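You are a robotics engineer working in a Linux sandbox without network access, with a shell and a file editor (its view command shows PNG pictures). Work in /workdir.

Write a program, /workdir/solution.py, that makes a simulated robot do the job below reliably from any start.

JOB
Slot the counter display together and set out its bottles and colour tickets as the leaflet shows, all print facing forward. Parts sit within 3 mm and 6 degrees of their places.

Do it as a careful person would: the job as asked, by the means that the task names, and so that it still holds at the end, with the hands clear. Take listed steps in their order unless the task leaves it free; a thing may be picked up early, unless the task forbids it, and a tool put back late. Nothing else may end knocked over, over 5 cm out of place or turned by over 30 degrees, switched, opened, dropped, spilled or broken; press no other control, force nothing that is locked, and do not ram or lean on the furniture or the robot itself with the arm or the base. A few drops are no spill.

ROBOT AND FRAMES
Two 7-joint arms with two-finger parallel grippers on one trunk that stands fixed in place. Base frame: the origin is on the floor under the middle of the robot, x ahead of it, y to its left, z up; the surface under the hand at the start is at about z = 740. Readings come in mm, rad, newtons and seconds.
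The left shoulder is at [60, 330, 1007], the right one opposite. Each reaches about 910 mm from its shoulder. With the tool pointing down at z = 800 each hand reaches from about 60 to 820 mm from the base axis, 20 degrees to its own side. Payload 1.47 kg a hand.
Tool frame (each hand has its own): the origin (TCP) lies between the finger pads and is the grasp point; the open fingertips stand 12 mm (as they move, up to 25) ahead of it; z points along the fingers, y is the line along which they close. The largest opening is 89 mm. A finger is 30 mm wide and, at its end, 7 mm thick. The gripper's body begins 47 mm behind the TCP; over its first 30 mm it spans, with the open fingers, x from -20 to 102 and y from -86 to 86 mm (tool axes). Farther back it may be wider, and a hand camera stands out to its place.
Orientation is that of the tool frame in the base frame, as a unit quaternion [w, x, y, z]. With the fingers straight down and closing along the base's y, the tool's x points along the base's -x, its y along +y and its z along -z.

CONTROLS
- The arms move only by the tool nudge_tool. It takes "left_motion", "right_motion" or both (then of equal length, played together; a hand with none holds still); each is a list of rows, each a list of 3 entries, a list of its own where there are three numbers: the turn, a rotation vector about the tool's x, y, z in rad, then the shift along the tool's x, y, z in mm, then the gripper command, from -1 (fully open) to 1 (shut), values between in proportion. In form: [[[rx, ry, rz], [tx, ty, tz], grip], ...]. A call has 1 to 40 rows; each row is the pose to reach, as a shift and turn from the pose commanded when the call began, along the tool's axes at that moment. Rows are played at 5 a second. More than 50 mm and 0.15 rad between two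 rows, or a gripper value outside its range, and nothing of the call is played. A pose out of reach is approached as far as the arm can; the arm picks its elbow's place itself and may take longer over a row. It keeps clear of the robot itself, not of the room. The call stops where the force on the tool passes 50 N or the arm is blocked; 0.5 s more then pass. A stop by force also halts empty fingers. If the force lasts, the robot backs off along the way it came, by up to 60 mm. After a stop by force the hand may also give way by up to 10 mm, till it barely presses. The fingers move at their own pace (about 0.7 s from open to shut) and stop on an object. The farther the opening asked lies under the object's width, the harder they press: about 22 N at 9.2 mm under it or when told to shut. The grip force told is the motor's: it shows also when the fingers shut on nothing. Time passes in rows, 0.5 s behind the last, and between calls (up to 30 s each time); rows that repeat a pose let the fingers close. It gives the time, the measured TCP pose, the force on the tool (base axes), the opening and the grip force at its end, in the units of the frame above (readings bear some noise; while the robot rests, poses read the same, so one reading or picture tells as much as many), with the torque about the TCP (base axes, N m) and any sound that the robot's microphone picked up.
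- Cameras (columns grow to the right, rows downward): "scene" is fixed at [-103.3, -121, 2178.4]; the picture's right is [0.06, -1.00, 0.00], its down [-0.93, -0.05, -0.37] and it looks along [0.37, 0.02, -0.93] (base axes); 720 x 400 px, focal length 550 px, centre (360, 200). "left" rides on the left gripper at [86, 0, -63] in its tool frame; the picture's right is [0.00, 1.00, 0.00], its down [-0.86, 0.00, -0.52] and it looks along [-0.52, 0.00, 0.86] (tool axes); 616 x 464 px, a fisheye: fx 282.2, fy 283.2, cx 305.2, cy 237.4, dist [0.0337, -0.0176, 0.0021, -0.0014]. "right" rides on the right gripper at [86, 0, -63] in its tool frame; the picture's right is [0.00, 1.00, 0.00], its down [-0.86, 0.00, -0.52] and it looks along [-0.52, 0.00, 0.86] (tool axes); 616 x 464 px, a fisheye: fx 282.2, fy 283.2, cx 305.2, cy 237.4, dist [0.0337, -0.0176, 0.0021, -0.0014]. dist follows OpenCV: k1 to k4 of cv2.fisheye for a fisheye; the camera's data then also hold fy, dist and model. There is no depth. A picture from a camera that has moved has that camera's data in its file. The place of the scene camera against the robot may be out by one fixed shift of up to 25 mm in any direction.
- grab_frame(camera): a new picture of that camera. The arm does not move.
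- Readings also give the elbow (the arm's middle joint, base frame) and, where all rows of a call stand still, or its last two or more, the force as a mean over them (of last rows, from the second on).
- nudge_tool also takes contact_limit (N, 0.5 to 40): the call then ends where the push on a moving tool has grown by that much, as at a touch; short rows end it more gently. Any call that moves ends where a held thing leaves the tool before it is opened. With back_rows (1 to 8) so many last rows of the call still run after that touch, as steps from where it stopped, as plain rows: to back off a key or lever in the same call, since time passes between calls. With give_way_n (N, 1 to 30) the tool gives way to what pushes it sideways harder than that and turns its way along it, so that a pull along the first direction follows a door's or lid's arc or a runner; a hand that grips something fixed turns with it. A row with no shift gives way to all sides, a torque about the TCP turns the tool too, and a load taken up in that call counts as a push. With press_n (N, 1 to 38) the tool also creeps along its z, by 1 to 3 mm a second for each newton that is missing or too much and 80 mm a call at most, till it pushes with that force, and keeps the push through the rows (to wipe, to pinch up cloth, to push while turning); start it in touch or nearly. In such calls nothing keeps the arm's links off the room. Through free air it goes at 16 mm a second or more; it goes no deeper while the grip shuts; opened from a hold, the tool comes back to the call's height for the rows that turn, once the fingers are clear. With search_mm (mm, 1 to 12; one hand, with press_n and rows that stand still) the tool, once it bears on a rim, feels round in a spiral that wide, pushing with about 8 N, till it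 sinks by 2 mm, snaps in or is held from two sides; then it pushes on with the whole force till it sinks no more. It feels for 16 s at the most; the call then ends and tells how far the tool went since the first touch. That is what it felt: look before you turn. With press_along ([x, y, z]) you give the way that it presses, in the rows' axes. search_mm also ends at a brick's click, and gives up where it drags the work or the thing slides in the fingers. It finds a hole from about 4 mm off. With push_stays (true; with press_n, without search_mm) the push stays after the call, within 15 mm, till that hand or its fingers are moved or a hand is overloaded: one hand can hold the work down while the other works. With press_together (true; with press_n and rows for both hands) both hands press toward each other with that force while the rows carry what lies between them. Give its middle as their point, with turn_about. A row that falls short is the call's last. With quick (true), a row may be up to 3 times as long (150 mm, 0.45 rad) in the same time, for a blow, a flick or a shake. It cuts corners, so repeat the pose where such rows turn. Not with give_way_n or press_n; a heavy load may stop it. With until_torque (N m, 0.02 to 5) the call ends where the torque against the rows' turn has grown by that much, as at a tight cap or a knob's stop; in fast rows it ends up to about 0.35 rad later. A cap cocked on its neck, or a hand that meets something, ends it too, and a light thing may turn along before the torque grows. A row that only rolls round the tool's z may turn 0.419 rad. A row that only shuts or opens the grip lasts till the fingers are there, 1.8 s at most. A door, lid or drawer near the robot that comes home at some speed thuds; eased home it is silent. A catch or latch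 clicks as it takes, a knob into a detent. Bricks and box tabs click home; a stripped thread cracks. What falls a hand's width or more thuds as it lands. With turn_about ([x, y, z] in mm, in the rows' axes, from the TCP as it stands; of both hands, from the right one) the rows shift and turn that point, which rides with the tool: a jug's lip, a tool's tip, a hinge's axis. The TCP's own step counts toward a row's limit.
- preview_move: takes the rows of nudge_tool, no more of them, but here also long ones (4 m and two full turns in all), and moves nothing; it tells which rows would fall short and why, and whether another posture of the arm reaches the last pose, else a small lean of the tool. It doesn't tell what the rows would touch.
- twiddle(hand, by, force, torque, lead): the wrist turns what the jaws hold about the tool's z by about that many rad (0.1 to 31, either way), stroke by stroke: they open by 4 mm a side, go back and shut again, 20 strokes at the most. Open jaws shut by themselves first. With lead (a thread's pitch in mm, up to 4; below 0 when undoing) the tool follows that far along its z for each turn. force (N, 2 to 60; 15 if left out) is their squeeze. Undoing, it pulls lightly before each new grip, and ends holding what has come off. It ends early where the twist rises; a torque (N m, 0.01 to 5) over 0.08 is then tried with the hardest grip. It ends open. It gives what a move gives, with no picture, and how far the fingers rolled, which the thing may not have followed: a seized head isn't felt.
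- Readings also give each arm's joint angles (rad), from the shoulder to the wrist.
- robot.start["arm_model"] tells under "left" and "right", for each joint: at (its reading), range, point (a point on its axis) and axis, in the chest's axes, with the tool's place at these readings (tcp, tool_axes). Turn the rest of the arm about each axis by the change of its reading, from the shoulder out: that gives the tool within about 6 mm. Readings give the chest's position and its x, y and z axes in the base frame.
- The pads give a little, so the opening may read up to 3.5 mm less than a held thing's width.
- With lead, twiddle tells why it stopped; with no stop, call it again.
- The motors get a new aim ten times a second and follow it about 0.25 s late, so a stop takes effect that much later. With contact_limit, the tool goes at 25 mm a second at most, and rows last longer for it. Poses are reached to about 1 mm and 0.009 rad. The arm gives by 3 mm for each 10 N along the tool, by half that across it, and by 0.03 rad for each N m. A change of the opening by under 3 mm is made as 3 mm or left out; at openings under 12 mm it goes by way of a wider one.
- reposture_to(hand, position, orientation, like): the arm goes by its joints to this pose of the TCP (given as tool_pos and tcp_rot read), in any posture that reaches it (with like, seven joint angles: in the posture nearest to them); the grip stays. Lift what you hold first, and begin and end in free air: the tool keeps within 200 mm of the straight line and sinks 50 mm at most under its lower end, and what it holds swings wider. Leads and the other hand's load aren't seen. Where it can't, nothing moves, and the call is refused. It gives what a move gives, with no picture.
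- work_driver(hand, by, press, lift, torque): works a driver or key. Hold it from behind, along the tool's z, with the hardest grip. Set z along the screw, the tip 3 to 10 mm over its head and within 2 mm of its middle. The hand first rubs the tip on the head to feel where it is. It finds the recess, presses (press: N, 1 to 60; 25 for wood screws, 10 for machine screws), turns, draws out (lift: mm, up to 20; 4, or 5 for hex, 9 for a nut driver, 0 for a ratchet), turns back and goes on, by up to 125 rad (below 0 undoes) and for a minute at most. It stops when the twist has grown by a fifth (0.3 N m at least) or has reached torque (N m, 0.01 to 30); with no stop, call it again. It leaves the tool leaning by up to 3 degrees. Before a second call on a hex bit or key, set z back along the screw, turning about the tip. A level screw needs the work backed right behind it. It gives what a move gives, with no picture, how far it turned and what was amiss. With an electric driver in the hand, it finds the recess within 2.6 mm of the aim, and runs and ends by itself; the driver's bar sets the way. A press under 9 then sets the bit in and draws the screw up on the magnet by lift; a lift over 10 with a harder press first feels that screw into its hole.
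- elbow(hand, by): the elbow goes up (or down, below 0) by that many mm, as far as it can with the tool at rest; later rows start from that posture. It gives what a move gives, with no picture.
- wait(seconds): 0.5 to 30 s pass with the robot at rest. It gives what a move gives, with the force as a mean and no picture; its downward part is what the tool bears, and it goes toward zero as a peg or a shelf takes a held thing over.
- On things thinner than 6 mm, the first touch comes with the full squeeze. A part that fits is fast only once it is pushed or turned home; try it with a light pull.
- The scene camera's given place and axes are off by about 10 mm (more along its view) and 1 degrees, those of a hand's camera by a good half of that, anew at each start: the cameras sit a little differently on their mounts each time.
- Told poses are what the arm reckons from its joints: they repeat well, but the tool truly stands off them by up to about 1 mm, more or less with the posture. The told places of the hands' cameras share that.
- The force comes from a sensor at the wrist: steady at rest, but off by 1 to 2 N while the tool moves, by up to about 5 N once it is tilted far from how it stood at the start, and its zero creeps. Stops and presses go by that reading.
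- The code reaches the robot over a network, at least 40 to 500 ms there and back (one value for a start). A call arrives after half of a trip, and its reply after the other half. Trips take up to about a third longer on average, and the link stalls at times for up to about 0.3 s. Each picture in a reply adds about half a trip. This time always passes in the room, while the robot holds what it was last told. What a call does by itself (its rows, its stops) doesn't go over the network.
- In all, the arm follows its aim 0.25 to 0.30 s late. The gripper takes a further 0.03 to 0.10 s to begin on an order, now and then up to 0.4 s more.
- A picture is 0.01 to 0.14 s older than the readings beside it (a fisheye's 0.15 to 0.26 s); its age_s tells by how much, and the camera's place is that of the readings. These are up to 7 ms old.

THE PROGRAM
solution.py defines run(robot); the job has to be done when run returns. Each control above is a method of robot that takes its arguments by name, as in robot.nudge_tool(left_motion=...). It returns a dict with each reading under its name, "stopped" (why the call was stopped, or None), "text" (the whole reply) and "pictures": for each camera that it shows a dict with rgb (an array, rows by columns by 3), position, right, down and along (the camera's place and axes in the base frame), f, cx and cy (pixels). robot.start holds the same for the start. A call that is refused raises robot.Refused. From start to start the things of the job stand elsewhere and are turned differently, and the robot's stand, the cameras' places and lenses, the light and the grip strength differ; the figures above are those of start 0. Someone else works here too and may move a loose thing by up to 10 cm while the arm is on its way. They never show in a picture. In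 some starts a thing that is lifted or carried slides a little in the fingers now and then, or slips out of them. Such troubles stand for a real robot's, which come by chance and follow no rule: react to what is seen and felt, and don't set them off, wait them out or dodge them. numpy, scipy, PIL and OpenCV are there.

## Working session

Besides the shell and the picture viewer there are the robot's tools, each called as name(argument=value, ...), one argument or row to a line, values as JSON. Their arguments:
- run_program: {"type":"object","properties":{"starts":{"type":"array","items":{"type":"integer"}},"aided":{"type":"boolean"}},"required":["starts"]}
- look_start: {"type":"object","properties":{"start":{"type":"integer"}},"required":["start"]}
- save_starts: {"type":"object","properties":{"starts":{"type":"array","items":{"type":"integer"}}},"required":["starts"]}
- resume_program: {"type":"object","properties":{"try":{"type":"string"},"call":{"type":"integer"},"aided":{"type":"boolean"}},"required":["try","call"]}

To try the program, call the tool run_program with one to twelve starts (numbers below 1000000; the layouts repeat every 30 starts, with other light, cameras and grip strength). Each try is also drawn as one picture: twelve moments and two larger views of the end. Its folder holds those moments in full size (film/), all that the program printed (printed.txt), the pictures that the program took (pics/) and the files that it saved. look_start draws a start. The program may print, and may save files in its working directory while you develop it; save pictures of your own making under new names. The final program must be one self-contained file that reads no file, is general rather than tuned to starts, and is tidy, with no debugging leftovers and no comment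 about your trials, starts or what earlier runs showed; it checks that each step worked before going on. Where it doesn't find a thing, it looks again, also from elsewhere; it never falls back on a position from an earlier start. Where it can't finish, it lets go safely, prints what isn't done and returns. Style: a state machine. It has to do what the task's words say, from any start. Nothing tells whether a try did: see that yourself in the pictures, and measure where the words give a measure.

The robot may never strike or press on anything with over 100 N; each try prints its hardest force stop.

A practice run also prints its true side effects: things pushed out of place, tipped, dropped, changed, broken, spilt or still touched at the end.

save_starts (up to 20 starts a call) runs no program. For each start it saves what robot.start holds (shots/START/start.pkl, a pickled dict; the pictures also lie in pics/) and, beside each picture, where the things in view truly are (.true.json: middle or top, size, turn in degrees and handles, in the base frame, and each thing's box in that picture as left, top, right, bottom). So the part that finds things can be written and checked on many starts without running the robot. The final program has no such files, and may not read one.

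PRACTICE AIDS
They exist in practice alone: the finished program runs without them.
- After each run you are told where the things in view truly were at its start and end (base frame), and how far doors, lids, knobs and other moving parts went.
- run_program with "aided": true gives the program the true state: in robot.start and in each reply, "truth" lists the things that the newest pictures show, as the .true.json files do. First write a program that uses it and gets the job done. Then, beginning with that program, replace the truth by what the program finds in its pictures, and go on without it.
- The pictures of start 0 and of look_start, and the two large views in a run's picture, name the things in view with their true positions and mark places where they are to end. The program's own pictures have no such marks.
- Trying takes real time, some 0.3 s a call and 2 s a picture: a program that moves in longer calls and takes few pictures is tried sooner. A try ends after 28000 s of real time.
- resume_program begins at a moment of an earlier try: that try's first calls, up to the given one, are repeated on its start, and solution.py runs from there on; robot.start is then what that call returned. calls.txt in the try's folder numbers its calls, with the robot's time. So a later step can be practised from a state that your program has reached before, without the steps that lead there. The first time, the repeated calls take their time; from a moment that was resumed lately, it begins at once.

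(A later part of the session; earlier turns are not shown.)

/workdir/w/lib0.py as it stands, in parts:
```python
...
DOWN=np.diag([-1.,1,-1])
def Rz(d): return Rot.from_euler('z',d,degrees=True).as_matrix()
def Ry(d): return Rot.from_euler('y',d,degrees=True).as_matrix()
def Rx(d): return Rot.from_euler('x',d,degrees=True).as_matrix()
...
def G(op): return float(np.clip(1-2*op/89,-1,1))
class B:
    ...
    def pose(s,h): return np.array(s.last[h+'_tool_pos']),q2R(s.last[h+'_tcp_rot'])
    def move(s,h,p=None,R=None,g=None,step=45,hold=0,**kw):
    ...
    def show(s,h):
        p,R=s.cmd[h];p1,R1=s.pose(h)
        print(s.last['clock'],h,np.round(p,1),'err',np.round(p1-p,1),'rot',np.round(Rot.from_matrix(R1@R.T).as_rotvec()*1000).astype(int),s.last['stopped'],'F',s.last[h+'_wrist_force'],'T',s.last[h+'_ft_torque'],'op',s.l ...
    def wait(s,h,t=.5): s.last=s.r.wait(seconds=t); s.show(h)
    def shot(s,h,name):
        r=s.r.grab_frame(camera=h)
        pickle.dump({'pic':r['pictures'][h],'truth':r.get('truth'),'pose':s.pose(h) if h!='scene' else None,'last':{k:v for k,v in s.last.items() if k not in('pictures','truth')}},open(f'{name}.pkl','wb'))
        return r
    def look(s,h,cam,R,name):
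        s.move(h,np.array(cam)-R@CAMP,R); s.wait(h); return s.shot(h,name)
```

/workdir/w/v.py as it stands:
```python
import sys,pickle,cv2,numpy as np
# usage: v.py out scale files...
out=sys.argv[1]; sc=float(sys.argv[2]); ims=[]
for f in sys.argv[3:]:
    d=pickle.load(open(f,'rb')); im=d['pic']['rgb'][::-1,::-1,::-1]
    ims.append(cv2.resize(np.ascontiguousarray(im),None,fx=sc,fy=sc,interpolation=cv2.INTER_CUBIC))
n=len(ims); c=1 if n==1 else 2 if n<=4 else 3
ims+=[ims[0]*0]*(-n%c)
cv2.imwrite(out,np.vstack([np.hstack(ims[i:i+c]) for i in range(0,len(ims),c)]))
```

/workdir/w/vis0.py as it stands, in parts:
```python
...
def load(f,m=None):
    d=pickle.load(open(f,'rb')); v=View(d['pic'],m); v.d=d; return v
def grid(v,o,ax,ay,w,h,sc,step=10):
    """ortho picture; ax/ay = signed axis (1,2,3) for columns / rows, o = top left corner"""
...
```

run_program(
  starts=[0],
)

```text
start 0: the program ran to its end; ended at 75 s after 52 calls; force stops 0; side effects: none; picture: runs/006_start0/film.png
truly, at the start (base frame, mm): stepped side panel middle [552.0, -175.0, 819.0], turned -90.0 degrees; stepped side panel middle [552.0, -221.0, 819.0], turned -90.0 degrees; tall header sign middle [625.0, 285.0, 828.0], turned -90.0 degrees; low front sign middle [590.0, 285.0, 770.0], turned -90.0 degrees; cross rail middle [552.0, 285.0, 764.0], turned -90.0 degrees; cross rail middle [514.0, 285.0, 764.0], turned -90.0 degrees; cream display tier middle [448.0, 285.0, 754.0], turned -90.0 degrees; small dummy bottle middle [436.0, -205.0, 800.0], turned 144.0 degrees; small dummy bottle middle [358.0, -181.0, 800.0], turned -90.0 degrees; small dummy bottle middle [499.0, -267.0, 800.0], turned 12.0 degrees; small dummy bottle middle [334.0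, -17.0, 800.0], turned 128.0 degrees; gold display tier middle [366.0, 285.0, 754.0], turned -90.0 degrees; tall dummy bottle middle [409.0, -408.0, 812.0], turned -12.0 degrees; tall dummy bottle middle [626.0, -328.0, 812.0], turned -16.0 degrees; tall dummy bottle middle [490.0, -390.0, 812.0], turned 96.0 degrees; tall dummy bottle middle [348.0, -301.0, 812.0], turned -115.0 degrees
truly, at the end (base frame, mm): stepped side panel middle [540.0, -117.0, 825.0], turned -90.0 degrees; stepped side panel middle [552.0, -221.0, 819.0], turned -90.0 degrees; tall header sign middle [625.0, 285.0, 828.0], turned -90.0 degrees; low front sign middle [590.0, 285.0, 770.0], turned -90.0 degrees; cross rail middle [552.0, 285.0, 764.0], turned -90.0 degrees; cross rail middle [514.0, 285.0, 764.0], turned -90.0 degrees; cream display tier middle [448.0, 285.0, 754.0], turned -90.0 degrees; small dummy bottle middle [436.0, -205.0, 800.0], turned 144.0 degrees; small dummy bottle middle [358.0, -181.0, 800.0], turned -90.0 degrees; small dummy bottle middle [499.0, -267.0, 800.0], turned 12.0 degrees; small dummy bottle middle [334.0, -17.0, 800.0], turned 128.0 degrees; gold display tier middle [366.0, 285.0, 754.0], turned -90.0 degrees; tall dummy bottle middle [409.0, -408.0, 812.0], turned -12.0 degrees; tall dummy bottle middle [626.0, -328.0, 812.0], turned -16.0 degrees; tall dummy bottle middle [490.0, -390.0, 812.0], turned 96.0 degrees; tall dummy bottle middle [348.0, -301.0, 812.0], turned -115.0 degrees
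```

```bash
cd /workdir/runs; cut -c1-175 006*/log.txt | sed 's/ j7.*//; s/right //' | head -70 | grep -v "853\. *\] err"
```

```text
3.1 left [ 450.  300. 1100.] err [-0.2 -0.4  0.1] rot [-1 -4  0] None F [0.2, 0.3, 0.0] T [-0.05, 0.03, 0.0] op 88.8 0.0
4.8 [ 560. -175. 1000.] err [-0.1  1.1 -0.3] rot [-2  4  4] None F [0.3, 0.9, 0.1] T [-0.09, 0.03, -0.01] op 24.0 0.2
6.0 [ 560. -175.  870.] err [-0.6 -0.8 -0.8] rot [0 2 2] None F [0.2, 0.2, -0.3] T [-0.03, 0.03, 0.01] op 24.0 0.0
7.4 [ 560. -175.  830.] err [-0.2 -0.4 -0.4] rot [0 0 2] None F [0.0, 0.0, 0.1] T [-0.01, -0.01, 0.0] op 24.0 0.0
9.1 [ 560. -175.  830.] err [-0.4 -0.2 -0.4] rot [2 0 2] None F [-0.3, 0.1, 0.1] T [0.07, -0.03, 0.02] op 6.1 21.6
10.4 [ 560. -175.  860.] err [-0.4 -0.8 -0.2] rot [0 2 0] None F [0.1, 0.0, -1.0] T [0.0, 0.04, 0.0] op 6.1 21.6
11.5 [ 549. -117.  865.] err [ 0.3 -0.7 -1. ] rot [-2  0  0] None F [0.2, -0.5, -1.2] T [0.06, 0.04, 0.0] op 6.1 21.6
-- 0 0
15.3 [ 549. -117.  834.] err [0.6 0.2 1.4] rot [2 0 0] None F [0.8, -0.1, 3.9] T [-0.03, 0.34, 0.03] op 6.1 21.9
    at [549.6, -116.8, 835.4]
-- 0 0.7
20.0 [ 549.  -116.3  834. ] err [ 0.7 -0.3  1.3] rot [ 2 -2  2] None F [-0.2, 0.0, 3.8] T [-0.02, 0.31, 0.01] op 6.1 21.2
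    at [549.7, -116.6, 835.3]
-- 0 1.3
24.7 [ 549.  -115.7  834. ] err [ 0.6 -0.3  1.5] rot [0 0 0] None F [-1.1, -0.6, 2.5] T [-0.04, -0.16, 0.03] op 6.1 21.4
    at [549.6, -116.0, 835.5]
-- 0 2
29.2 [ 549. -115.  834.] err [ 0.6 -0.8  1.5] rot [-2  0  0] None F [0.7, -1.7, 1.5] T [-0.08, -0.11, 0.01] op 6.1 21.3
    at [549.6, -115.8, 835.5]
-- 0 -0.7
33.1 [ 549.8 -118.2  847.5] err [0. 0. 0.] rot [0 0 0] stopped in row 7 (right hand): the force on the tool changed by as much as was asked; the commanded pose now lies 
    at [549.8, -118.2, 847.5]
-- 0 -1.3
37.1 [ 549.  -117.8  847.3] err [0. 0. 0.] rot [0 0 0] stopped in row 7 (right hand): the force on the tool changed by as much as was asked; the commanded pose now lies 
    at [549.0, -117.8, 847.3]
-- 0 -2
41.0 [ 548.9 -119.   847.6] err [0. 0. 0.] rot [0 0 0] stopped in row 7 (right hand): the force on the tool changed by as much as was asked; the commanded pose now lies 
    at [548.9, -119.0, 847.6]
-- 1 0
45.5 [ 550. -117.  834.] err [-0.7  0.2  1.3] rot [ 2 -2  0] None F [0.7, -0.1, 2.0] T [0.01, -0.05, 0.01] op 6.1 21.5
    at [549.3, -116.8, 835.3]
-- 2 0
50.0 [ 551. -117.  834.] err [-1.2  0.   1.3] rot [0 0 0] None F [-3.5, -0.3, 4.2] T [-0.04, 0.01, 0.0] op 6.1 21.3
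    at [549.8, -117.0, 835.3]
-- 3 0
54.0 [ 550.2 -117.1  845.5] err [0. 0. 0.] rot [0 0 0] stopped in row 7 (right hand): the force on the tool changed by as much as was asked; the commanded pose now lies 
    at [550.2, -117.1, 845.5]
-- -1 0
58.5 [ 548. -117.  834.] err [1.3 0.1 1.3] rot [ 2 -2  0] None F [-0.7, -0.4, 2.6] T [0.0, 0.26, 0.02] op 6.1 21.4
    at [549.3, -116.9, 835.3]
-- -2 0
63.0 [ 547. -117.  834.] err [1.9 0.  1.4] rot [ 2 -4 -2] None F [2.9, 0.1, 1.5] T [-0.04, -0.03, 0.0] op 6.1 21.9
    at [548.9, -117.0, 835.4]
-- -3 0
67.7 [ 546. -117.  834.] err [ 2.3 -0.4  1.4] rot [ 4 -6 -2] None F [2.5, 1.0, 0.8] T [0.09, -0.07, -0.05] op 6.1 21.4
```

```bash
cd /workdir/runs; grep -m1 stopped 006*/log.txt; grep -A1 "549.8, -118.2" 006*/log.txt | tail -1 | cut -c1-120; tail -5 006*/log.txt | cut -c1-400; cd 006*; python3 ../../w/v.py ../../w/a.png 1.2 own0.pkl own1.pkl
```

```text
33.1 right [ 549.8 -118.2  847.5] err [0. 0. 0.] rot [0 0 0] stopped in row 7 (right hand): the force on the tool changed by as much as was asked; the commanded pose now lies on the row's line, as far along as the tool got F [0.0, 0.1, -0.2] T [-0.03, -0.02, 0.0] op 6.1 21.7 j7 -2.929
34.2 right [ 549.8 -118.2  853. ] err [-1.1 -0.1  0. ] rot [ 0  2 -2] None F [0.2, 0.1, -0.9] T [-0.01, 0.03, 0.0] op 6.
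chest axes: [[1.0, 0.0, -0.0001], [0.0, 1.0, 0.0], [0.0001, 0.0, 1.0]]
69.5 right [ 549. -117.  853.] err [ 0.6 -0.8 -0.3] rot [0 0 0] None F [0.1, 0.0, -1.1] T [-0.01, 0.02, 0.0] op 6.1 22.1 j7 -2.902
71.7 right [ 549.1 -117.4  845.6] err [0. 0. 0.] rot [0 0 0] stopped in row 8 (right hand): the force on the tool changed by as much as was asked; the commanded pose now lies on the row's line, as far along as the tool got F [-0.4, 0.4, -0.7] T [0.0, 0.02, 0.0] op 6.1 21.7 j7 -2.906
73.2 right [ 549.1 -117.4  845.6] err [0.8 0.2 0.1] rot [0 0 0] None F [-0.4, 0.4, -0.1] T [-0.06, -0.05, 0.01] op 24.0 0.1 j7 -2.906
74.5 right [ 549. -117.  950.] err [0.2 0.7 0.2] rot [0 0 0] None F [0.0, 0.4, 0.0] T [-0.05, 0.0, 0.0] op 24.0 0.0 j7 -2.829
```

View /workdir/w/a.png

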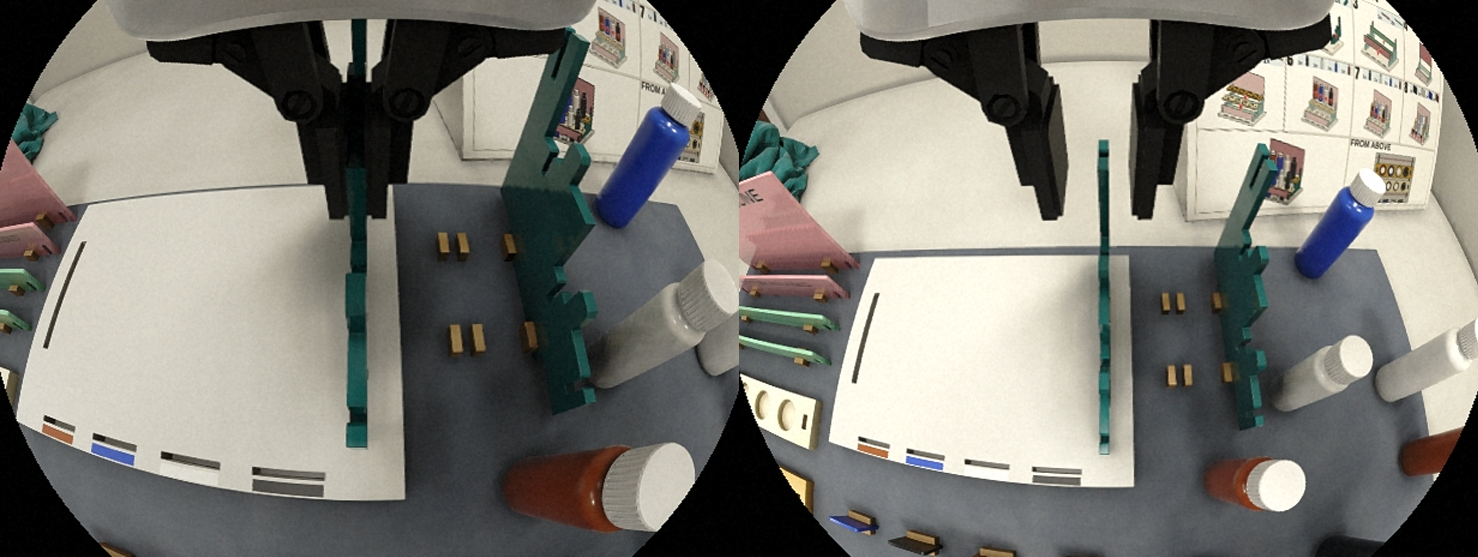

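```bash
cd /workdir
cat w/lib0.py > solution.py; cat >> solution.py <<'E'
def insert(b,h,p,R,depth,lim=4):
    p=np.array(p,float)
    b.move(h,p+[0,0,depth+25],R); b.move(h,p+[0,0,depth+4],R,step=10)
    r=b.move(h,p-[0,0,1.5],R,step=2,contact_limit=lim)
    for k in range(3):
        short=r[h+'_tool_pos'][2]-p[2]; print('   short',round(short,1))
        if short<2: break
        R0=b.cmd[h][1]
        rows=[[[0,0,0],list(R0.T@np.array([np.cos(t),np.sin(t),0])*(.6*k)),b.g[h]] for t in np.linspace(0,4*np.pi,10)]+[[[0,0,0],[0,0,0],b.g[h]]]
        b.last=r=b.r.nudge_tool(**{h+'_motion':rows},press_n=5,press_along=list(R0.T@[0,0,-1.]))
        b.cmd[h]=b.pose(h); b.show(h); print(r['text'].split('\n')[0][:200],r[h+'_tool_pos'])
def pick(b,h,p,R,op,up=60):
    p=np.array(p,float)
    b.move(h,[p[0],p[1],max(1000,p[2]+60)],R,g=G(op)); b.move(h,p+[0,0,40]); b.move(h,p,step=5,contact_limit=6); b.move(h,g=1,hold=3)
    b.move(h,p+[0,0,15],step=5); b.move(h,p+[0,0,up]); b.wait(h)
def drop(b,h,op,z=1000):
    b.move(h,g=G(op),hold=2); p=b.cmd[h][0]; b.move(h,p+[0,0,30],step=15); b.move(h,[p[0],p[1],z])
def run(robot):
    import sys
    out=sys.stdout; sys.stdout=open('log.txt','w')
    b=B(robot); h='right'; Y=Rz(90)@DOWN
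    b.move('left',[450,350,1100],Y)
    for y0,y1 in((-175,107),(-221,-117)):
        print('== panel')
        pick(b,h,[560,y0,830],DOWN,22); b.move(h,[549,y1,890]); insert(b,h,[549,y1+.6,835.5],DOWN,12); drop(b,h,22)
    b.move(h,[400,-300,1050]); 
    h='left'
    for x0,x1,z1 in((552,580.5,837),(514,520.5,801)):
        print('== rail')
        pick(b,h,[x0,300,781],Y,20,160); b.move(h,[x1,10,941]); b.move(h,[x1,10,z1+45]); b.shot(h,f'rail{x0}')
        insert(b,h,[x1,10,z1],Y,32); drop(b,h,20)
    print('== park')
    b.look(h,[514,230,900],Rx(-20)@Y,'holder')
    pick(b,h,[626,285,895],Y,20,60); b.move(h,[514,285,955]); insert(b,h,[514,285,895],Y,10); drop(b,h,20)
    print('== sign')
    pick(b,h,[590,285,790],Y,20,160); b.move(h,[590,-5,950]); b.move(h,[471,-5,950]); insert(b,h,[471,-5,810],Y,32); drop(b,h,20,1020)
    print('== header')
    pick(b,h,[514,285,895],Y,20,180); b.move(h,[607.5,-5,1075])
    b.look('right',[380,-100,1000],Rz(10)@Ry(-25)@DOWN,'head'); b.move('right',[400,-300,1050],DOWN)
    insert(b,h,[607.5,-5,985],Y,58); drop(b,h,20,1080)
    b.move(h,[448,285,1080])
    print('== cream')
    pick(b,h,[448+16.5,311,778.5],Y,24,180); b.move(h,[503.5+16.5,21,958]); b.move(h,[503.5+16.5,21,880]); b.shot(h,'cream'); insert(b,h,[503.5+16.5,21,830.5],Y,18); drop(b,h,23)
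    print('== gold')
    pick(b,h,[366-18.7,311,778.5],Y,22,180); b.move(h,[500,21,958]); b.move(h,[563.5-18.7,21,900]); b.shot(h,'gold'); insert(b,h,[563.5-18.7,21,866.5],Y,18); drop(b,h,17)
    b.move(h,[450,300,1050])
    b.look('right',[380,-100,1000],Rz(10)@Ry(-15)@DOWN,'end')
    sys.stdout.flush(); sys.stdout=out
E
```

```text
(no output)
```

run_program(
  starts=[0],
)

```text
start 0: the program ran to its end; ended at 278 s after 161 calls; force stops 1, the hardest at 81 N; side effects: none; picture: runs/007_start0/film.png
truly, at the start (base frame, mm): stepped side panel middle [552.0, -175.0, 819.0], turned -90.0 degrees; stepped side panel middle [552.0, -221.0, 819.0], turned -90.0 degrees; tall header sign middle [625.0, 285.0, 828.0], turned -90.0 degrees; low front sign middle [590.0, 285.0, 770.0], turned -90.0 degrees; cross rail middle [552.0, 285.0, 764.0], turned -90.0 degrees; cross rail middle [514.0, 285.0, 764.0], turned -90.0 degrees; cream display tier middle [448.0, 285.0, 754.0], turned -90.0 degrees; small dummy bottle middle [436.0, -205.0, 800.0], turned 144.0 degrees; small dummy bottle middle [358.0, -181.0, 800.0], turned -90.0 degrees; small dummy bottle middle [499.0, -267.0, 800.0], turned 12.0 degrees; small dummy bottle middle [334.0, -17.0, 800.0], turned 128.0 degrees; gold display tier middle [366.0, 285.0, 754.0], turned -90.0 degrees; tall dummy bottle middle [409.0, -408.0, 812.0], turned -12.0 degrees; tall dummy bottle middle [626.0, -328.0, 812.0], turned -16.0 degrees; tall dummy bottle middle [490.0, -390.0, 812.0], turned 96.0 degrees; tall dummy bottle middle [348.0, -301.0, 812.0], turned -115.0 degrees
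truly, at the end (base frame, mm): stepped side panel middle [541.0, 108.0, 825.0], turned -90.0 degrees; stepped side panel middle [542.0, -115.0, 825.0], turned -90.0 degrees; tall header sign middle [520.0, 285.0, 828.0], turned -90.0 degrees; low front sign middle [470.0, -4.0, 798.0], turned -91.0 degrees; cross rail middle [582.0, -3.0, 820.0], turned -90.0 degrees; cross rail middle [520.0, -4.0, 792.0], turned -90.0 degrees; cream display tier middle [448.0, 285.0, 754.0], turned -90.0 degrees; small dummy bottle middle [436.0, -205.0, 800.0], turned 144.0 degrees; small dummy bottle middle [358.0, -181.0, 800.0], turned -90.0 degrees; small dummy bottle middle [499.0, -267.0, 800.0], turned 12.0 degrees; small dummy bottle middle [334.0, -17.0, 800.0], turned 128.0 degrees; gold display tier middle [390.0, 267.0, 754.0], turned -89.0 degrees; tall dummy bottle middle [409.0, -408.0, 812.0], turned -12.0 degrees; tall dummy bottle middle [626.0, -328.0, 812.0], turned -16.0 degrees; tall dummy bottle middle [490.0, -390.0, 812.0], turned 96.0 degrees; tall dummy bottle middle [348.0, -301.0, 812.0], turned -115.0 degrees
```

```bash
cd /workdir/runs; sed 's/ j7.*//; s/right //; s/left //; s/stopped in row.*tool got/STOP/' 007*/log.txt | grep -E -B1 "==|short|STOP|stop" | grep -v '^--' | cut -c1-170
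```

```text
3.2 [ 450.  350. 1100.] err [0.3 0.2 0.3] rot [-3  3 -1] None F [-0.2, 0.1, 0.3] T [-0.02, -0.02, 0.0] op 88.8 0.0
== panel
18.0 [549.  107.6 851.5] err [ 0.  -0.4 -0.4] rot [-2  4  2] None F [-0.1, -0.1, -0.6] T [0.02, 0.0, 0.02] op 6.1 21.7
20.8 [549.3 107.4 835.6] err [0. 0. 0.] rot [0 0 0] STOP F [0.2, 0.0, 0.0] T [0.0, -0.04, 0.01] op 6.1 21.8
   short 0.1
25.0 [ 549.3  107.4 1000. ] err [-1.7 -0.8 -0.5] rot [ 0 -2  0] None F [-0.2, 0.2, -0.4] T [-0.02, -0.02, 0.0] op 22.1 0.1
== panel
39.8 [ 549.  -116.4  851.5] err [-1.1  0.1 -0.4] rot [ 2 -4  0] None F [0.1, 0.2, -0.8] T [-0.04, 0.04, 0.0] op 6.1 21.6
42.8 [ 548.8 -116.4  835.5] err [0. 0. 0.] rot [0 0 0] STOP F [0.3, 0.5, 0.0] T [-0.06, -0.01, 0.0] op 6.1 21.3
   short 0.0
49.6 [ 400. -300. 1050.] err [-0.9  0.6 -0.7] rot [0 0 0] None F [-0.2, 0.2, -0.2] T [-0.02, -0.03, 0.0] op 22.1 0.1
== rail
66.3 [580.5  10.  873. ] err [-2.  -1.3  0.2] rot [-3  3 -3] None F [0.0, 0.2, -0.3] T [-0.03, 0.0, 0.01] op 4.0 20.3
69.6 [578.7   8.  853.3] err [0. 0. 0.] rot [0 0 0] STOP F [0.1, 0.2, 0.4] T [-0.07, -0.01, 0.02] op 4.0 20.2
   short 16.3
clock: 72.5 [578.5, 7.9, 853.3]
   short 16.3
clock: 75.4 [578.7, 8.0, 853.3]
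   short 16.3
82.9 [ 578.8    7.8 1000. ] err [-0.6  0.  -4.4] rot [3 6 0] None F [0.0, 0.2, -0.4] T [-0.03, 0.0, 0.01] op 20.0 0.0
== rail
102.3 [520.5  10.  837. ] err [-0.4  1.  -2.9] rot [ 4  1 -6] None F [-0.2, 0.3, -0.2] T [-0.04, -0.04, 0.0] op 4.0 20.3
105.5 [519.6  10.8 814.4] err [0. 0. 0.] rot [0 0 0] STOP F [-0.2, 0.0, -0.2] T [-0.05, -0.02, -0.01] op 4.0 20.2
   short 13.4
clock: 108.4 [520.4, 10.8, 809.3]
   short 8.3
clock: 111.3 [520.5, 10.9, 806.2]
   short 5.2
119.6 [ 520.4   11.1 1000. ] err [ 0.5 -2.3 -3.4] rot [10  1 -1] None F [-0.3, 0.1, 0.0] T [-0.03, -0.04, 0.01] op 20.0 0.1
== park
138.4 [514. 285. 909.] err [-1.1 -1.1 -0.1] rot [8 3 6] None F [-0.1, 0.0, -1.6] T [-0.01, -0.03, 0.01] op 4.0 20.6
140.0 [512.7 283.7 905.5] err [0. 0. 0.] rot [0 0 0] STOP F [0.1, -0.5, -0.9] T [-0.02, -0.01, -0.01] op 4.0 19.7
   short 10.5
clock: 142.9 [513.5, 283.3, 905.0]
   short 10.0
clock: 145.8 [513.4, 283.3, 905.0]
   short 10.0
153.1 [ 513.2  282.9 1000. ] err [ 0.2  1.1 -2.3] rot [-1  1  0] None F [-0.1, 0.3, 0.0] T [-0.05, -0.03, 0.0] op 20.0 0.1
== sign
170.4 [471.  -5. 846.] err [-1.4  1.1 -1.7] rot [-1  1 -1] None F [-0.6, -0.1, 0.0] T [0.02, -0.1, 0.02] op 4.0 19.7
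173.8 [470.1  -4.3 822.4] err [0. 0. 0.] rot [0 0 0] STOP F [0.2, 0.1, -0.4] T [-0.02, -0.06, -0.04] op 4.0 19.8
   short 12.4
clock: 176.7 [469.9, -3.9, 818.8]
   short 8.8
clock: 179.6 [470.1, -4.0, 817.2]
   short 7.2
187.5 [ 469.8   -3.7 1020. ] err [-0.6 -2.3 -1.7] rot [11  3  7] None F [-0.3, 0.0, -0.1] T [0.01, -0.05, 0.01] op 20.0 0.0
== header
190.7 [514. 285. 935.] err [-1.5 -2.   1.3] rot [14  6  7] None F [-0.4, -0.2, 0.3] T [0.03, -0.07, 0.01] op 20.0 0.2
192.0 [513.7 283.9 932.8] err [0. 0. 0.] rot [0 0 0] STOP F [-0.2, 0.5, 0.9] T [-0.03, -0.01, 0.0] op 20.0 0.3
215.1 [607.5  -5.  983.5] err [-0.4 -0.9  1. ] rot [ 3  0 -3] None F [-0.2, 0.0, 0.3] T [0.0, -0.03, 0.0] op 0.0 18.2
   short -0.5
221.5 [ 448.  285. 1080.] err [-0.9  0.4 -0.6] rot [-1 -4 -3] None F [-0.2, 0.0, 0.3] T [0.0, -0.04, 0.01] op 20.0 0.0
== cream
222.6 [ 464.5  311.  1000. ] err [ 0.3  0.  -0.1] rot [-3  0 -1] None F [0.2, 0.0, 0.5] T [-0.01, 0.01, 0.01] op 24.0 0.0
224.3 [466.2 310.6 867.3] err [0. 0. 0.] rot [0 0 0] stopped in row 5 (left hand): the force on the tool passed its limit at 81 N (the readings are from after the stop); 
225.5 [466.8 310.4 866.7] err [0. 0. 0.] rot [0 0 0] STOP F [-1.8, 0.1, 1.3] T [-0.02, -0.18, 0.01] op 23.7 0.1
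239.6 [520.   21.  852.5] err [ 0.5 -0.2 -1.5] rot [-4 16 -3] None F [-0.3, 0.0, 0.3] T [0.0, -0.05, 0.01] op 0.0 17.2
242.9 [520.5  20.6 831.2] err [0. 0. 0.] rot [0 0 0] STOP F [-0.4, 0.1, 1.0] T [0.0, -0.05, 0.01] op 0.0 16.2
   short 0.7
247.0 [ 520.5   20.6 1000. ] err [-0.9  0.  -0.4] rot [ 7 -1  0] None F [-0.2, 0.0, -0.3] T [0.01, -0.03, 0.01] op 22.7 0.2
== gold
251.0 [347.3 311.  818.5] err [-1.6  0.   1.7] rot [6 6 3] None F [-0.1, 0.1, 0.3] T [-0.02, -0.03, 0.01] op 22.7 0.2
253.5 [345.6 310.9 783.9] err [0. 0. 0.] rot [0 0 0] STOP F [-0.7, 0.0, 1.5] T [0.0, -0.05, 0.02] op 22.7 0.1
268.2 [544.8  21.  865. ] err [ 0.6  0.  -0.3] rot [6 0 3] None F [-0.5, 0.3, 0.1] T [-0.04, -0.08, 0.01] op 0.0 17.9
   short -1.8
```

```bash
cd /workdir/runs/007*; python3 ../../w/v.py ../../w/a.png 1.05 rail552.pkl rail514.pkl holder.pkl head.pkl cream.pkl end.pkl; grep -m1 "81 N" log.txt | cut -c1-500; sed -n '/== rail/,/== park/p' log.txt | sed 's/ j7.*//; s/right //; s/left //; s/stopped in row.*tool got/STOP/' | head -24 | cut -c1-140
```

```text
224.3 left [466.2 310.6 867.3] err [0. 0. 0.] rot [0 0 0] stopped in row 5 (left hand): the force on the tool passed its limit at 81 N (the readings are from after the stop); the commanded pose is now the measured one F [-0.1, -0.2, 0.7] T [0.02, -0.02, 0.01] op 24.0 0.1 j7 -1.538
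== rail
51.1 [ 552.  300. 1000.] err [ 0.1 -1.9  0. ] rot [-3  6 -4] None F [0.1, 0.2, 0.4] T [-0.03, 0.02, 0.0] op 20.0 0.1
52.6 [552. 300. 821.] err [-1.  -2.2 -0.1] rot [-3  3 -4] None F [0.0, 0.4, 0.0] T [-0.08, -0.02, 0.0] op 20.0 0.1
54.9 [552. 300. 781.] err [-1.6 -1.2 -1. ] rot [-3  3 -4] None F [0.0, 0.2, 0.5] T [-0.02, -0.01, 0.01] op 20.0 0.0
56.6 [552. 300. 781.] err [-1.  -1.5  0.3] rot [-4  1  0] None F [2.0, 1.8, 1.6] T [-0.27, -0.05, 0.02] op 4.0 19.5
57.9 [552. 300. 796.] err [-1.5 -1.5 -0.7] rot [-3  6 -6] None F [0.1, 0.1, -0.2] T [-0.02, 0.02, 0.0] op 4.0 20.0
59.4 [552. 300. 941.] err [-1.3 -1.1 -0.2] rot [-3  6 -3] None F [0.1, 0.7, -0.4] T [-0.09, 0.01, 0.01] op 4.0 19.2
60.6 [552. 300. 941.] err [-0.9 -1.1 -0.2] rot [-3  3 -3] None F [0.0, 0.1, -0.5] T [-0.01, 0.0, 0.0] op 4.0 19.6
62.7 [580.5  10.  941. ] err [-2.2 -1.4 -0.6] rot [-1  4 -3] None F [0.2, 0.5, -0.5] T [-0.08, 0.01, 0.01] op 4.0 20.0
63.9 [580.5  10.  882. ] err [-3.  -1.8 -0.2] rot [-3  3 -3] None F [0.0, 0.1, -0.6] T [-0.02, 0.01, 0.01] op 4.0 19.5
65.0 [580.5  10.  894. ] err [-2.1 -1.1  0.8] rot [-3  3 -3] None F [0.1, 0.0, -0.4] T [0.0, 0.01, 0.01] op 4.0 19.8
66.3 [580.5  10.  873. ] err [-2.  -1.3  0.2] rot [-3  3 -3] None F [0.0, 0.2, -0.3] T [-0.03, 0.0, 0.01] op 4.0 20.3
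69.6 [578.7   8.  853.3] err [0. 0. 0.] rot [0 0 0] STOP F [0.1, 0.2, 0.4] T [-0.07, -0.01, 0.02] op 4.0 20.2
   short 16.3
72.5 [578.5   7.9 853.3] err [0. 0. 0.] rot [0 0 0] None F [-1.1, 0.6, 4.7] T [0.02, 0.01, 0.01] op 4.0 20.5
clock: 72.5 [578.5, 7.9, 853.3]
   short 16.3
75.4 [578.7   8.  853.3] err [0. 0. 0.] rot [0 0 0] None F [-0.2, 0.5, 5.4] T [0.05, 0.0, 0.0] op 4.0 19.8
clock: 75.4 [578.7, 8.0, 853.3]
   short 16.3
78.3 [578.8   7.8 853.3] err [0. 0. 0.] rot [0 0 0] None F [0.7, 0.6, 4.2] T [-0.01, 0.05, -0.01] op 4.0 19.9
clock: 78.3 [578.8, 7.8, 853.3]
80.5 [578.8   7.8 853.3] err [-0.1  0.2  0. ] rot [0 0 0] None F [0.3, 0.2, 0.0] T [-0.03, 0.04, 0.01] op 20.0 0.2
81.5 [578.8   7.8 883.3] err [-0.3  0.4 -3.2] rot [0 0 0] None F [0.1, 0.2, -0.1] T [-0.02, 0.02, 0.0] op 20.0 0.1
```

View /workdir/w/a.png

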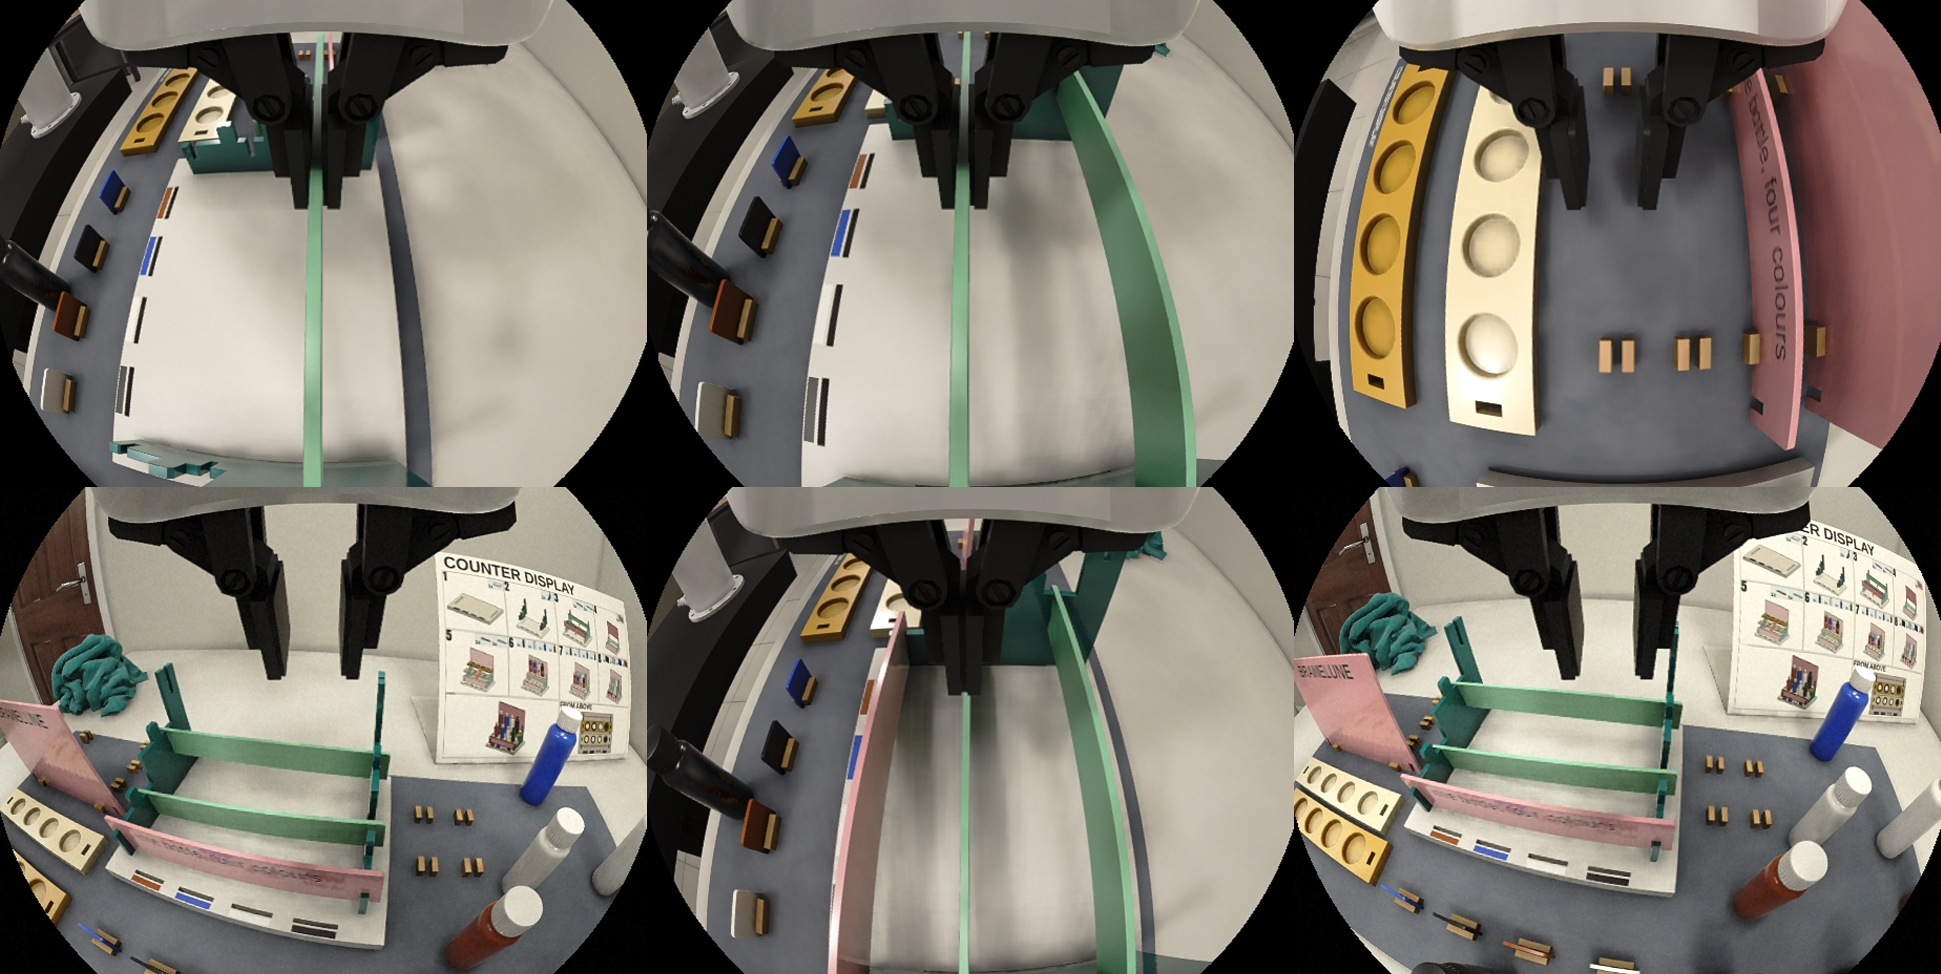

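```bash
cd /workdir
cd w; python3 -c "
from vis0 import *
x=np.load('cal0.npy'); m=x[14:20]
v=load('../runs/007_start0/holder.pkl',m)
a=grid(v,[570,230,758.5],-2,-1,50,70,9,5)
v=load('../runs/004_start0/L3.pkl',m+x[26+18:32+18])
b=grid(v,[400,110,758.5],-2,-1,110,70,9,5)
v=load('../runs/007_start0/head.pkl',x[20:26])
cv2.imwrite('a.png',np.hstack([a,b]))
# ticket triangulation check: rectify on plane x=const from two views
ims=[]
for f,mm in(('003_start0/tick0',m),('004_start0/L4',m+x[26+24:32+24]),('004_start0/L1',m+x[26+6:32+6])):
  ims.append(np.hstack([grid(load('../runs/'+f+'.pkl',mm),[X,105,790],-2,-3,100,50,5) for X in (366,370,374)]))
cv2.imwrite('b.png',np.vstack(ims))
"
```

```text
(no output)
```

View /workdir/w/a.png

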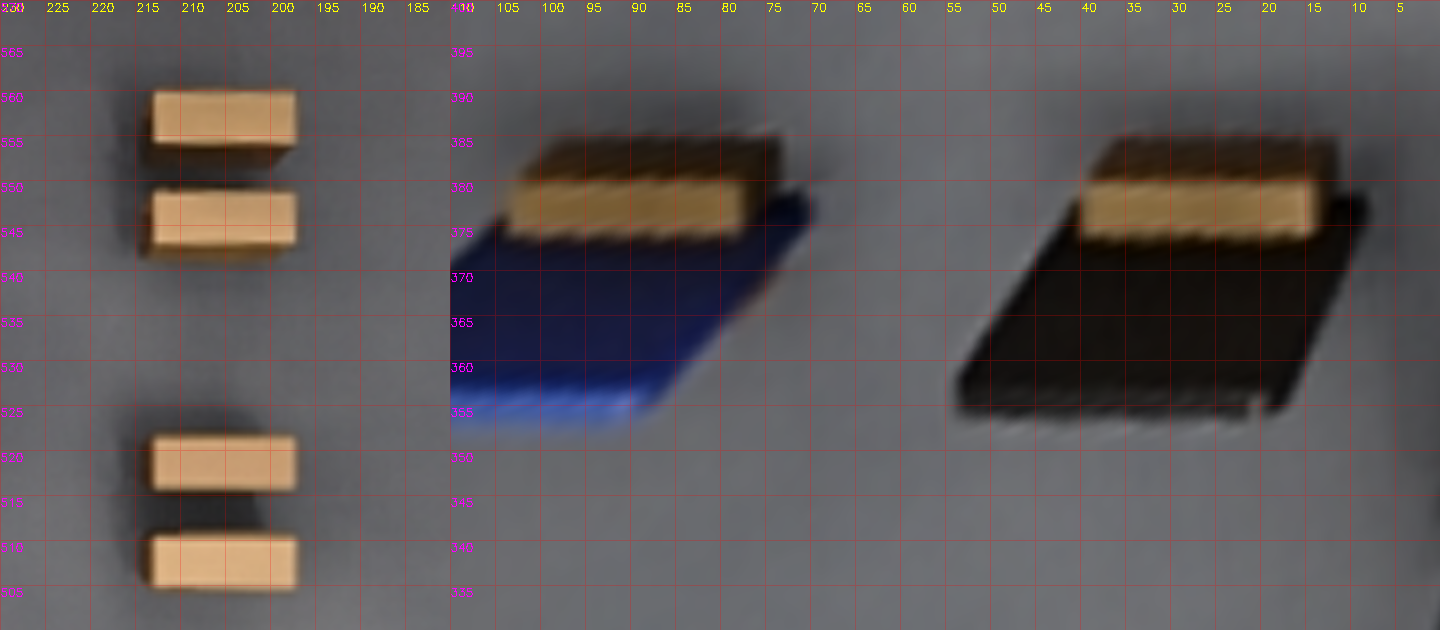

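View /workdir/w/b.png

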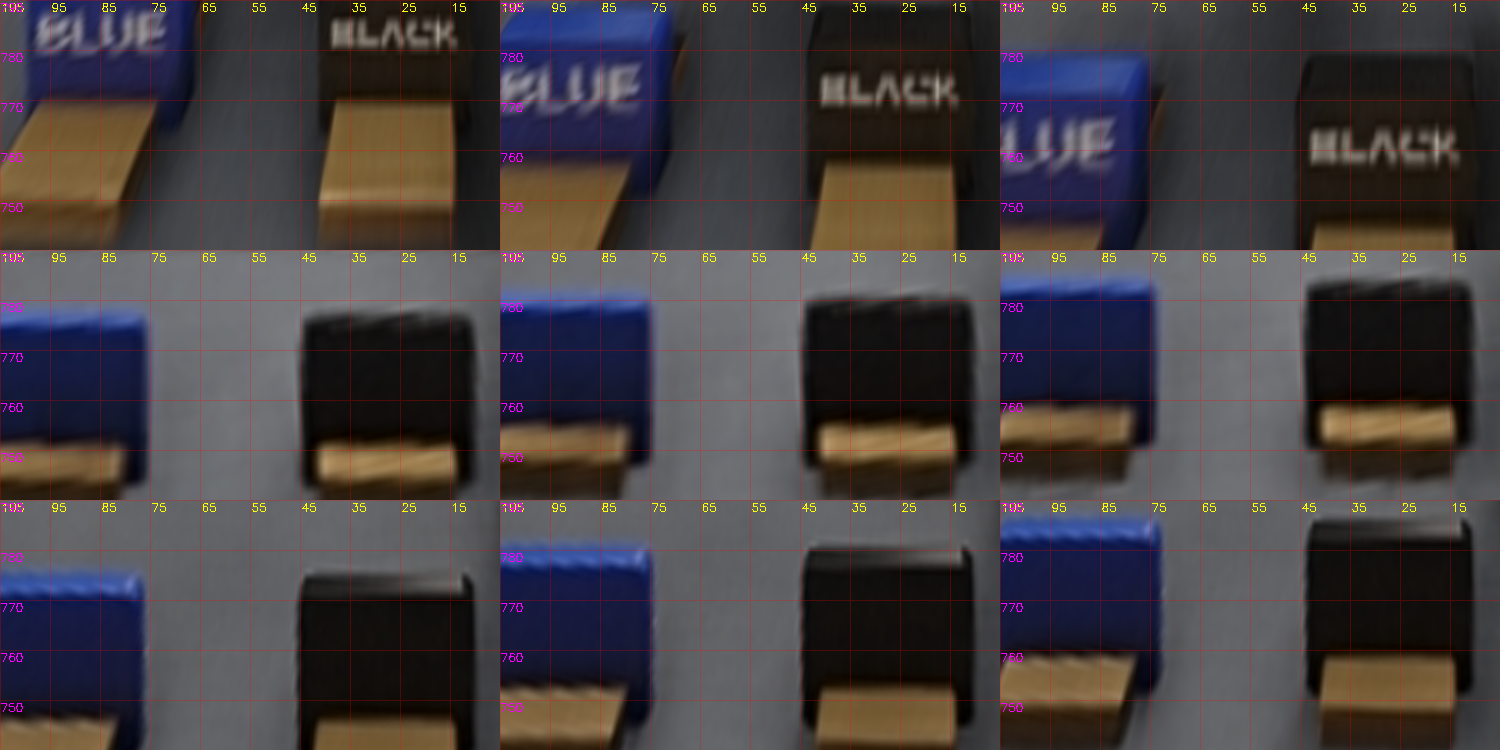

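```bash
cd /workdir
cat w/lib0.py > solution.py; cat >> solution.py <<'E'
def mv(b,h,p,R=None,**kw):
    R=b.cmd[h][1] if R is None else R
    b.cmd[h]=b.pose(h); return b.move(h,p,R,**kw)
def insert(b,h,p,R,depth,lim=4):
    p=np.array(p,float)
    for k in (30,16,9,4): mv(b,h,p+[0,0,depth+k],R,step=45 if k==30 else 7)
    r=mv(b,h,p-[0,0,1.5],R,step=2,contact_limit=lim)
    for k in range(3):
        short=r[h+'_tool_pos'][2]-p[2]; print('   short',round(short,1))
        if short<2: break
        R0=b.cmd[h][1]
        rows=[[[0,0,0],list(R0.T@np.array([np.cos(t),np.sin(t),0])*(1.*k)),b.g[h]] for t in np.linspace(0,4*np.pi,16)]+[[[0,0,0],[0,0,0],b.g[h]]]
        b.last=r=b.r.nudge_tool(**{h+'_motion':rows},press_n=3,press_along=list(R0.T@[0,0,-1.]))
        b.cmd[h]=b.pose(h); b.show(h)
def pick(b,h,p,R,op,up=60,top=1000):
    p=np.array(p,float)
    mv(b,h,[p[0],p[1],max(top,p[2]+60)],R,g=G(op)); mv(b,h,p+[0,0,45],R,step=20);mv(b,h,p+[0,0,35],R); mv(b,h,p,R,step=5,contact_limit=6); b.move(h,g=1,hold=3)
    b.move(h,b.cmd[h][0]+[0,0,15],step=5); mv(b,h,p+[0,0,up],R); b.wait(h)
def drop(b,h,op,z=1000):
    b.move(h,g=G(op),hold=2); p=b.cmd[h][0]; b.move(h,p+[0,0,30],step=15); b.move(h,[p[0],p[1],z])
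def run(robot):
    import sys
    out=sys.stdout; sys.stdout=open('log.txt','w')
    b=B(robot); h='right'; Y=Rz(90)@DOWN; OB=Rz(10)@Ry(-25)@DOWN
    b.move('left',[450,350,1100],Y)
    for y0,y1 in((-175,107),(-221,-117)):
        print('== panel')
        pick(b,h,[560,y0,830],DOWN,22); mv(b,h,[549,y1,890]); insert(b,h,[549,y1+.6,835.5],DOWN,12); drop(b,h,22)
    b.look('right',[330,-120,1000],OB,'o0')
    h='left'
    for x0,x1,z1 in((552,580.5,837),(514,520.5,801)):
        print('== rail')
        pick(b,h,[x0,300,781],Y,20,160); mv(b,h,[x1,10,941]); mv(b,h,[x1,10,z1+45]); b.shot('right',f'rail{x0}')
        insert(b,h,[x1,10,z1],Y,32); drop(b,h,20)
    print('== park')
    pick(b,h,[625,285,895],Y,30,60); mv(b,h,[514,285,955]); insert(b,h,[514,285,895],Y,10); drop(b,h,30)
    print('== sign')
    pick(b,h,[590,285,790],Y,20,160); mv(b,h,[590,-5,950]); mv(b,h,[471,-5,950]); insert(b,h,[471,-5,810],Y,32); drop(b,h,20,1020)
    print('== header')
    pick(b,h,[514,285,895],Y,44,180); mv(b,h,[607.5,-5,1075])
    b.shot('right','head')
    insert(b,h,[607.5,-5,975],Y,68); drop(b,h,20,1080)
    mv(b,h,[448,285,1080])
    print('== cream')
    pick(b,h,[448+16.5,311,778.5],Y,24,180); mv(b,h,[503.5+16.5,21,958]); mv(b,h,[503.5+16.5,21,880]); b.shot(h,'cream'); b.shot('right','cream_o'); insert(b,h,[503.5+16.5,21,830.5],Y,18); drop(b,h,23)
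    mv(b,h,[448,285,1000])
    print('== gold')
    pick(b,h,[366-18.7,311,778.5],Y,22,180); mv(b,h,[500,21,958]); mv(b,h,[500,21,905]); mv(b,h,[563.5-18.7,21,905],step=5,contact_limit=5); b.shot(h,'gold'); b.shot('right','gold_o')
    insert(b,h,[563.5-18.7,21,866.5],Y,14); b.move(h,b.cmd[h][0]-[2.5,0,0],g=G(17),hold=2); b.move(h,b.cmd[h][0]+[0,0,15],step=4,contact_limit=5); b.move(h,[500,21,900]); b.move(h,[500,21,1000])
    mv(b,h,[450,300,1050])
    b.shot('right','end')
    sys.stdout.flush(); sys.stdout=out
E
```

```text
(no output)
```

run_program(
  starts=[0],
)

```text
start 0: the program ran to its end; ended at 305 s after 184 calls; force stops 0; side effects: none; picture: runs/008_start0/film.png
truly, at the start (base frame, mm): stepped side panel middle [552.0, -175.0, 819.0], turned -90.0 degrees; stepped side panel middle [552.0, -221.0, 819.0], turned -90.0 degrees; tall header sign middle [625.0, 285.0, 828.0], turned -90.0 degrees; low front sign middle [590.0, 285.0, 770.0], turned -90.0 degrees; cross rail middle [552.0, 285.0, 764.0], turned -90.0 degrees; cross rail middle [514.0, 285.0, 764.0], turned -90.0 degrees; cream display tier middle [448.0, 285.0, 754.0], turned -90.0 degrees; small dummy bottle middle [436.0, -205.0, 800.0], turned 144.0 degrees; small dummy bottle middle [358.0, -181.0, 800.0], turned -90.0 degrees; small dummy bottle middle [499.0, -267.0, 800.0], turned 12.0 degrees; small dummy bottle middle [334.0, -17.0, 800.0], turned 128.0 degrees; gold display tier middle [366.0, 285.0, 754.0], turned -90.0 degrees; tall dummy bottle middle [409.0, -408.0, 812.0], turned -12.0 degrees; tall dummy bottle middle [626.0, -328.0, 812.0], turned -16.0 degrees; tall dummy bottle middle [490.0, -390.0, 812.0], turned 96.0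 degrees; tall dummy bottle middle [348.0, -301.0, 812.0], turned -115.0 degrees
truly, at the end (base frame, mm): stepped side panel middle [542.0, 112.0, 825.0], turned -90.0 degrees; stepped side panel middle [542.0, -112.0, 825.0], turned -90.0 degrees; tall header sign middle [609.0, 12.0, 944.0], turned -90.0 degrees; low front sign middle [471.0, -4.0, 791.0], turned -90.0 degrees; cross rail middle [581.0, -1.0, 820.0], turned -90.0 degrees; cross rail middle [521.0, -4.0, 784.0], turned -90.0 degrees; cream display tier middle [503.0, -5.0, 823.0], turned -90.0 degrees; small dummy bottle middle [436.0, -205.0, 800.0], turned 144.0 degrees; small dummy bottle middle [358.0, -181.0, 800.0], turned -90.0 degrees; small dummy bottle middle [499.0, -267.0, 800.0], turned 12.0 degrees; small dummy bottle middle [334.0, -17.0, 800.0], turned 128.0 degrees; gold display tier middle [562.0, -6.0, 859.0], turned -90.0 degrees; tall dummy bottle middle [409.0, -408.0, 812.0], turned -12.0 degrees; tall dummy bottle middle [626.0, -328.0, 812.0], turned -16.0 degrees; tall dummy bottle middle [490.0, -390.0, 812.0], turned 96.0 degrees; tall dummy bottle middle [348.0, -301.0, 812.0], turned -115.0 degrees
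```

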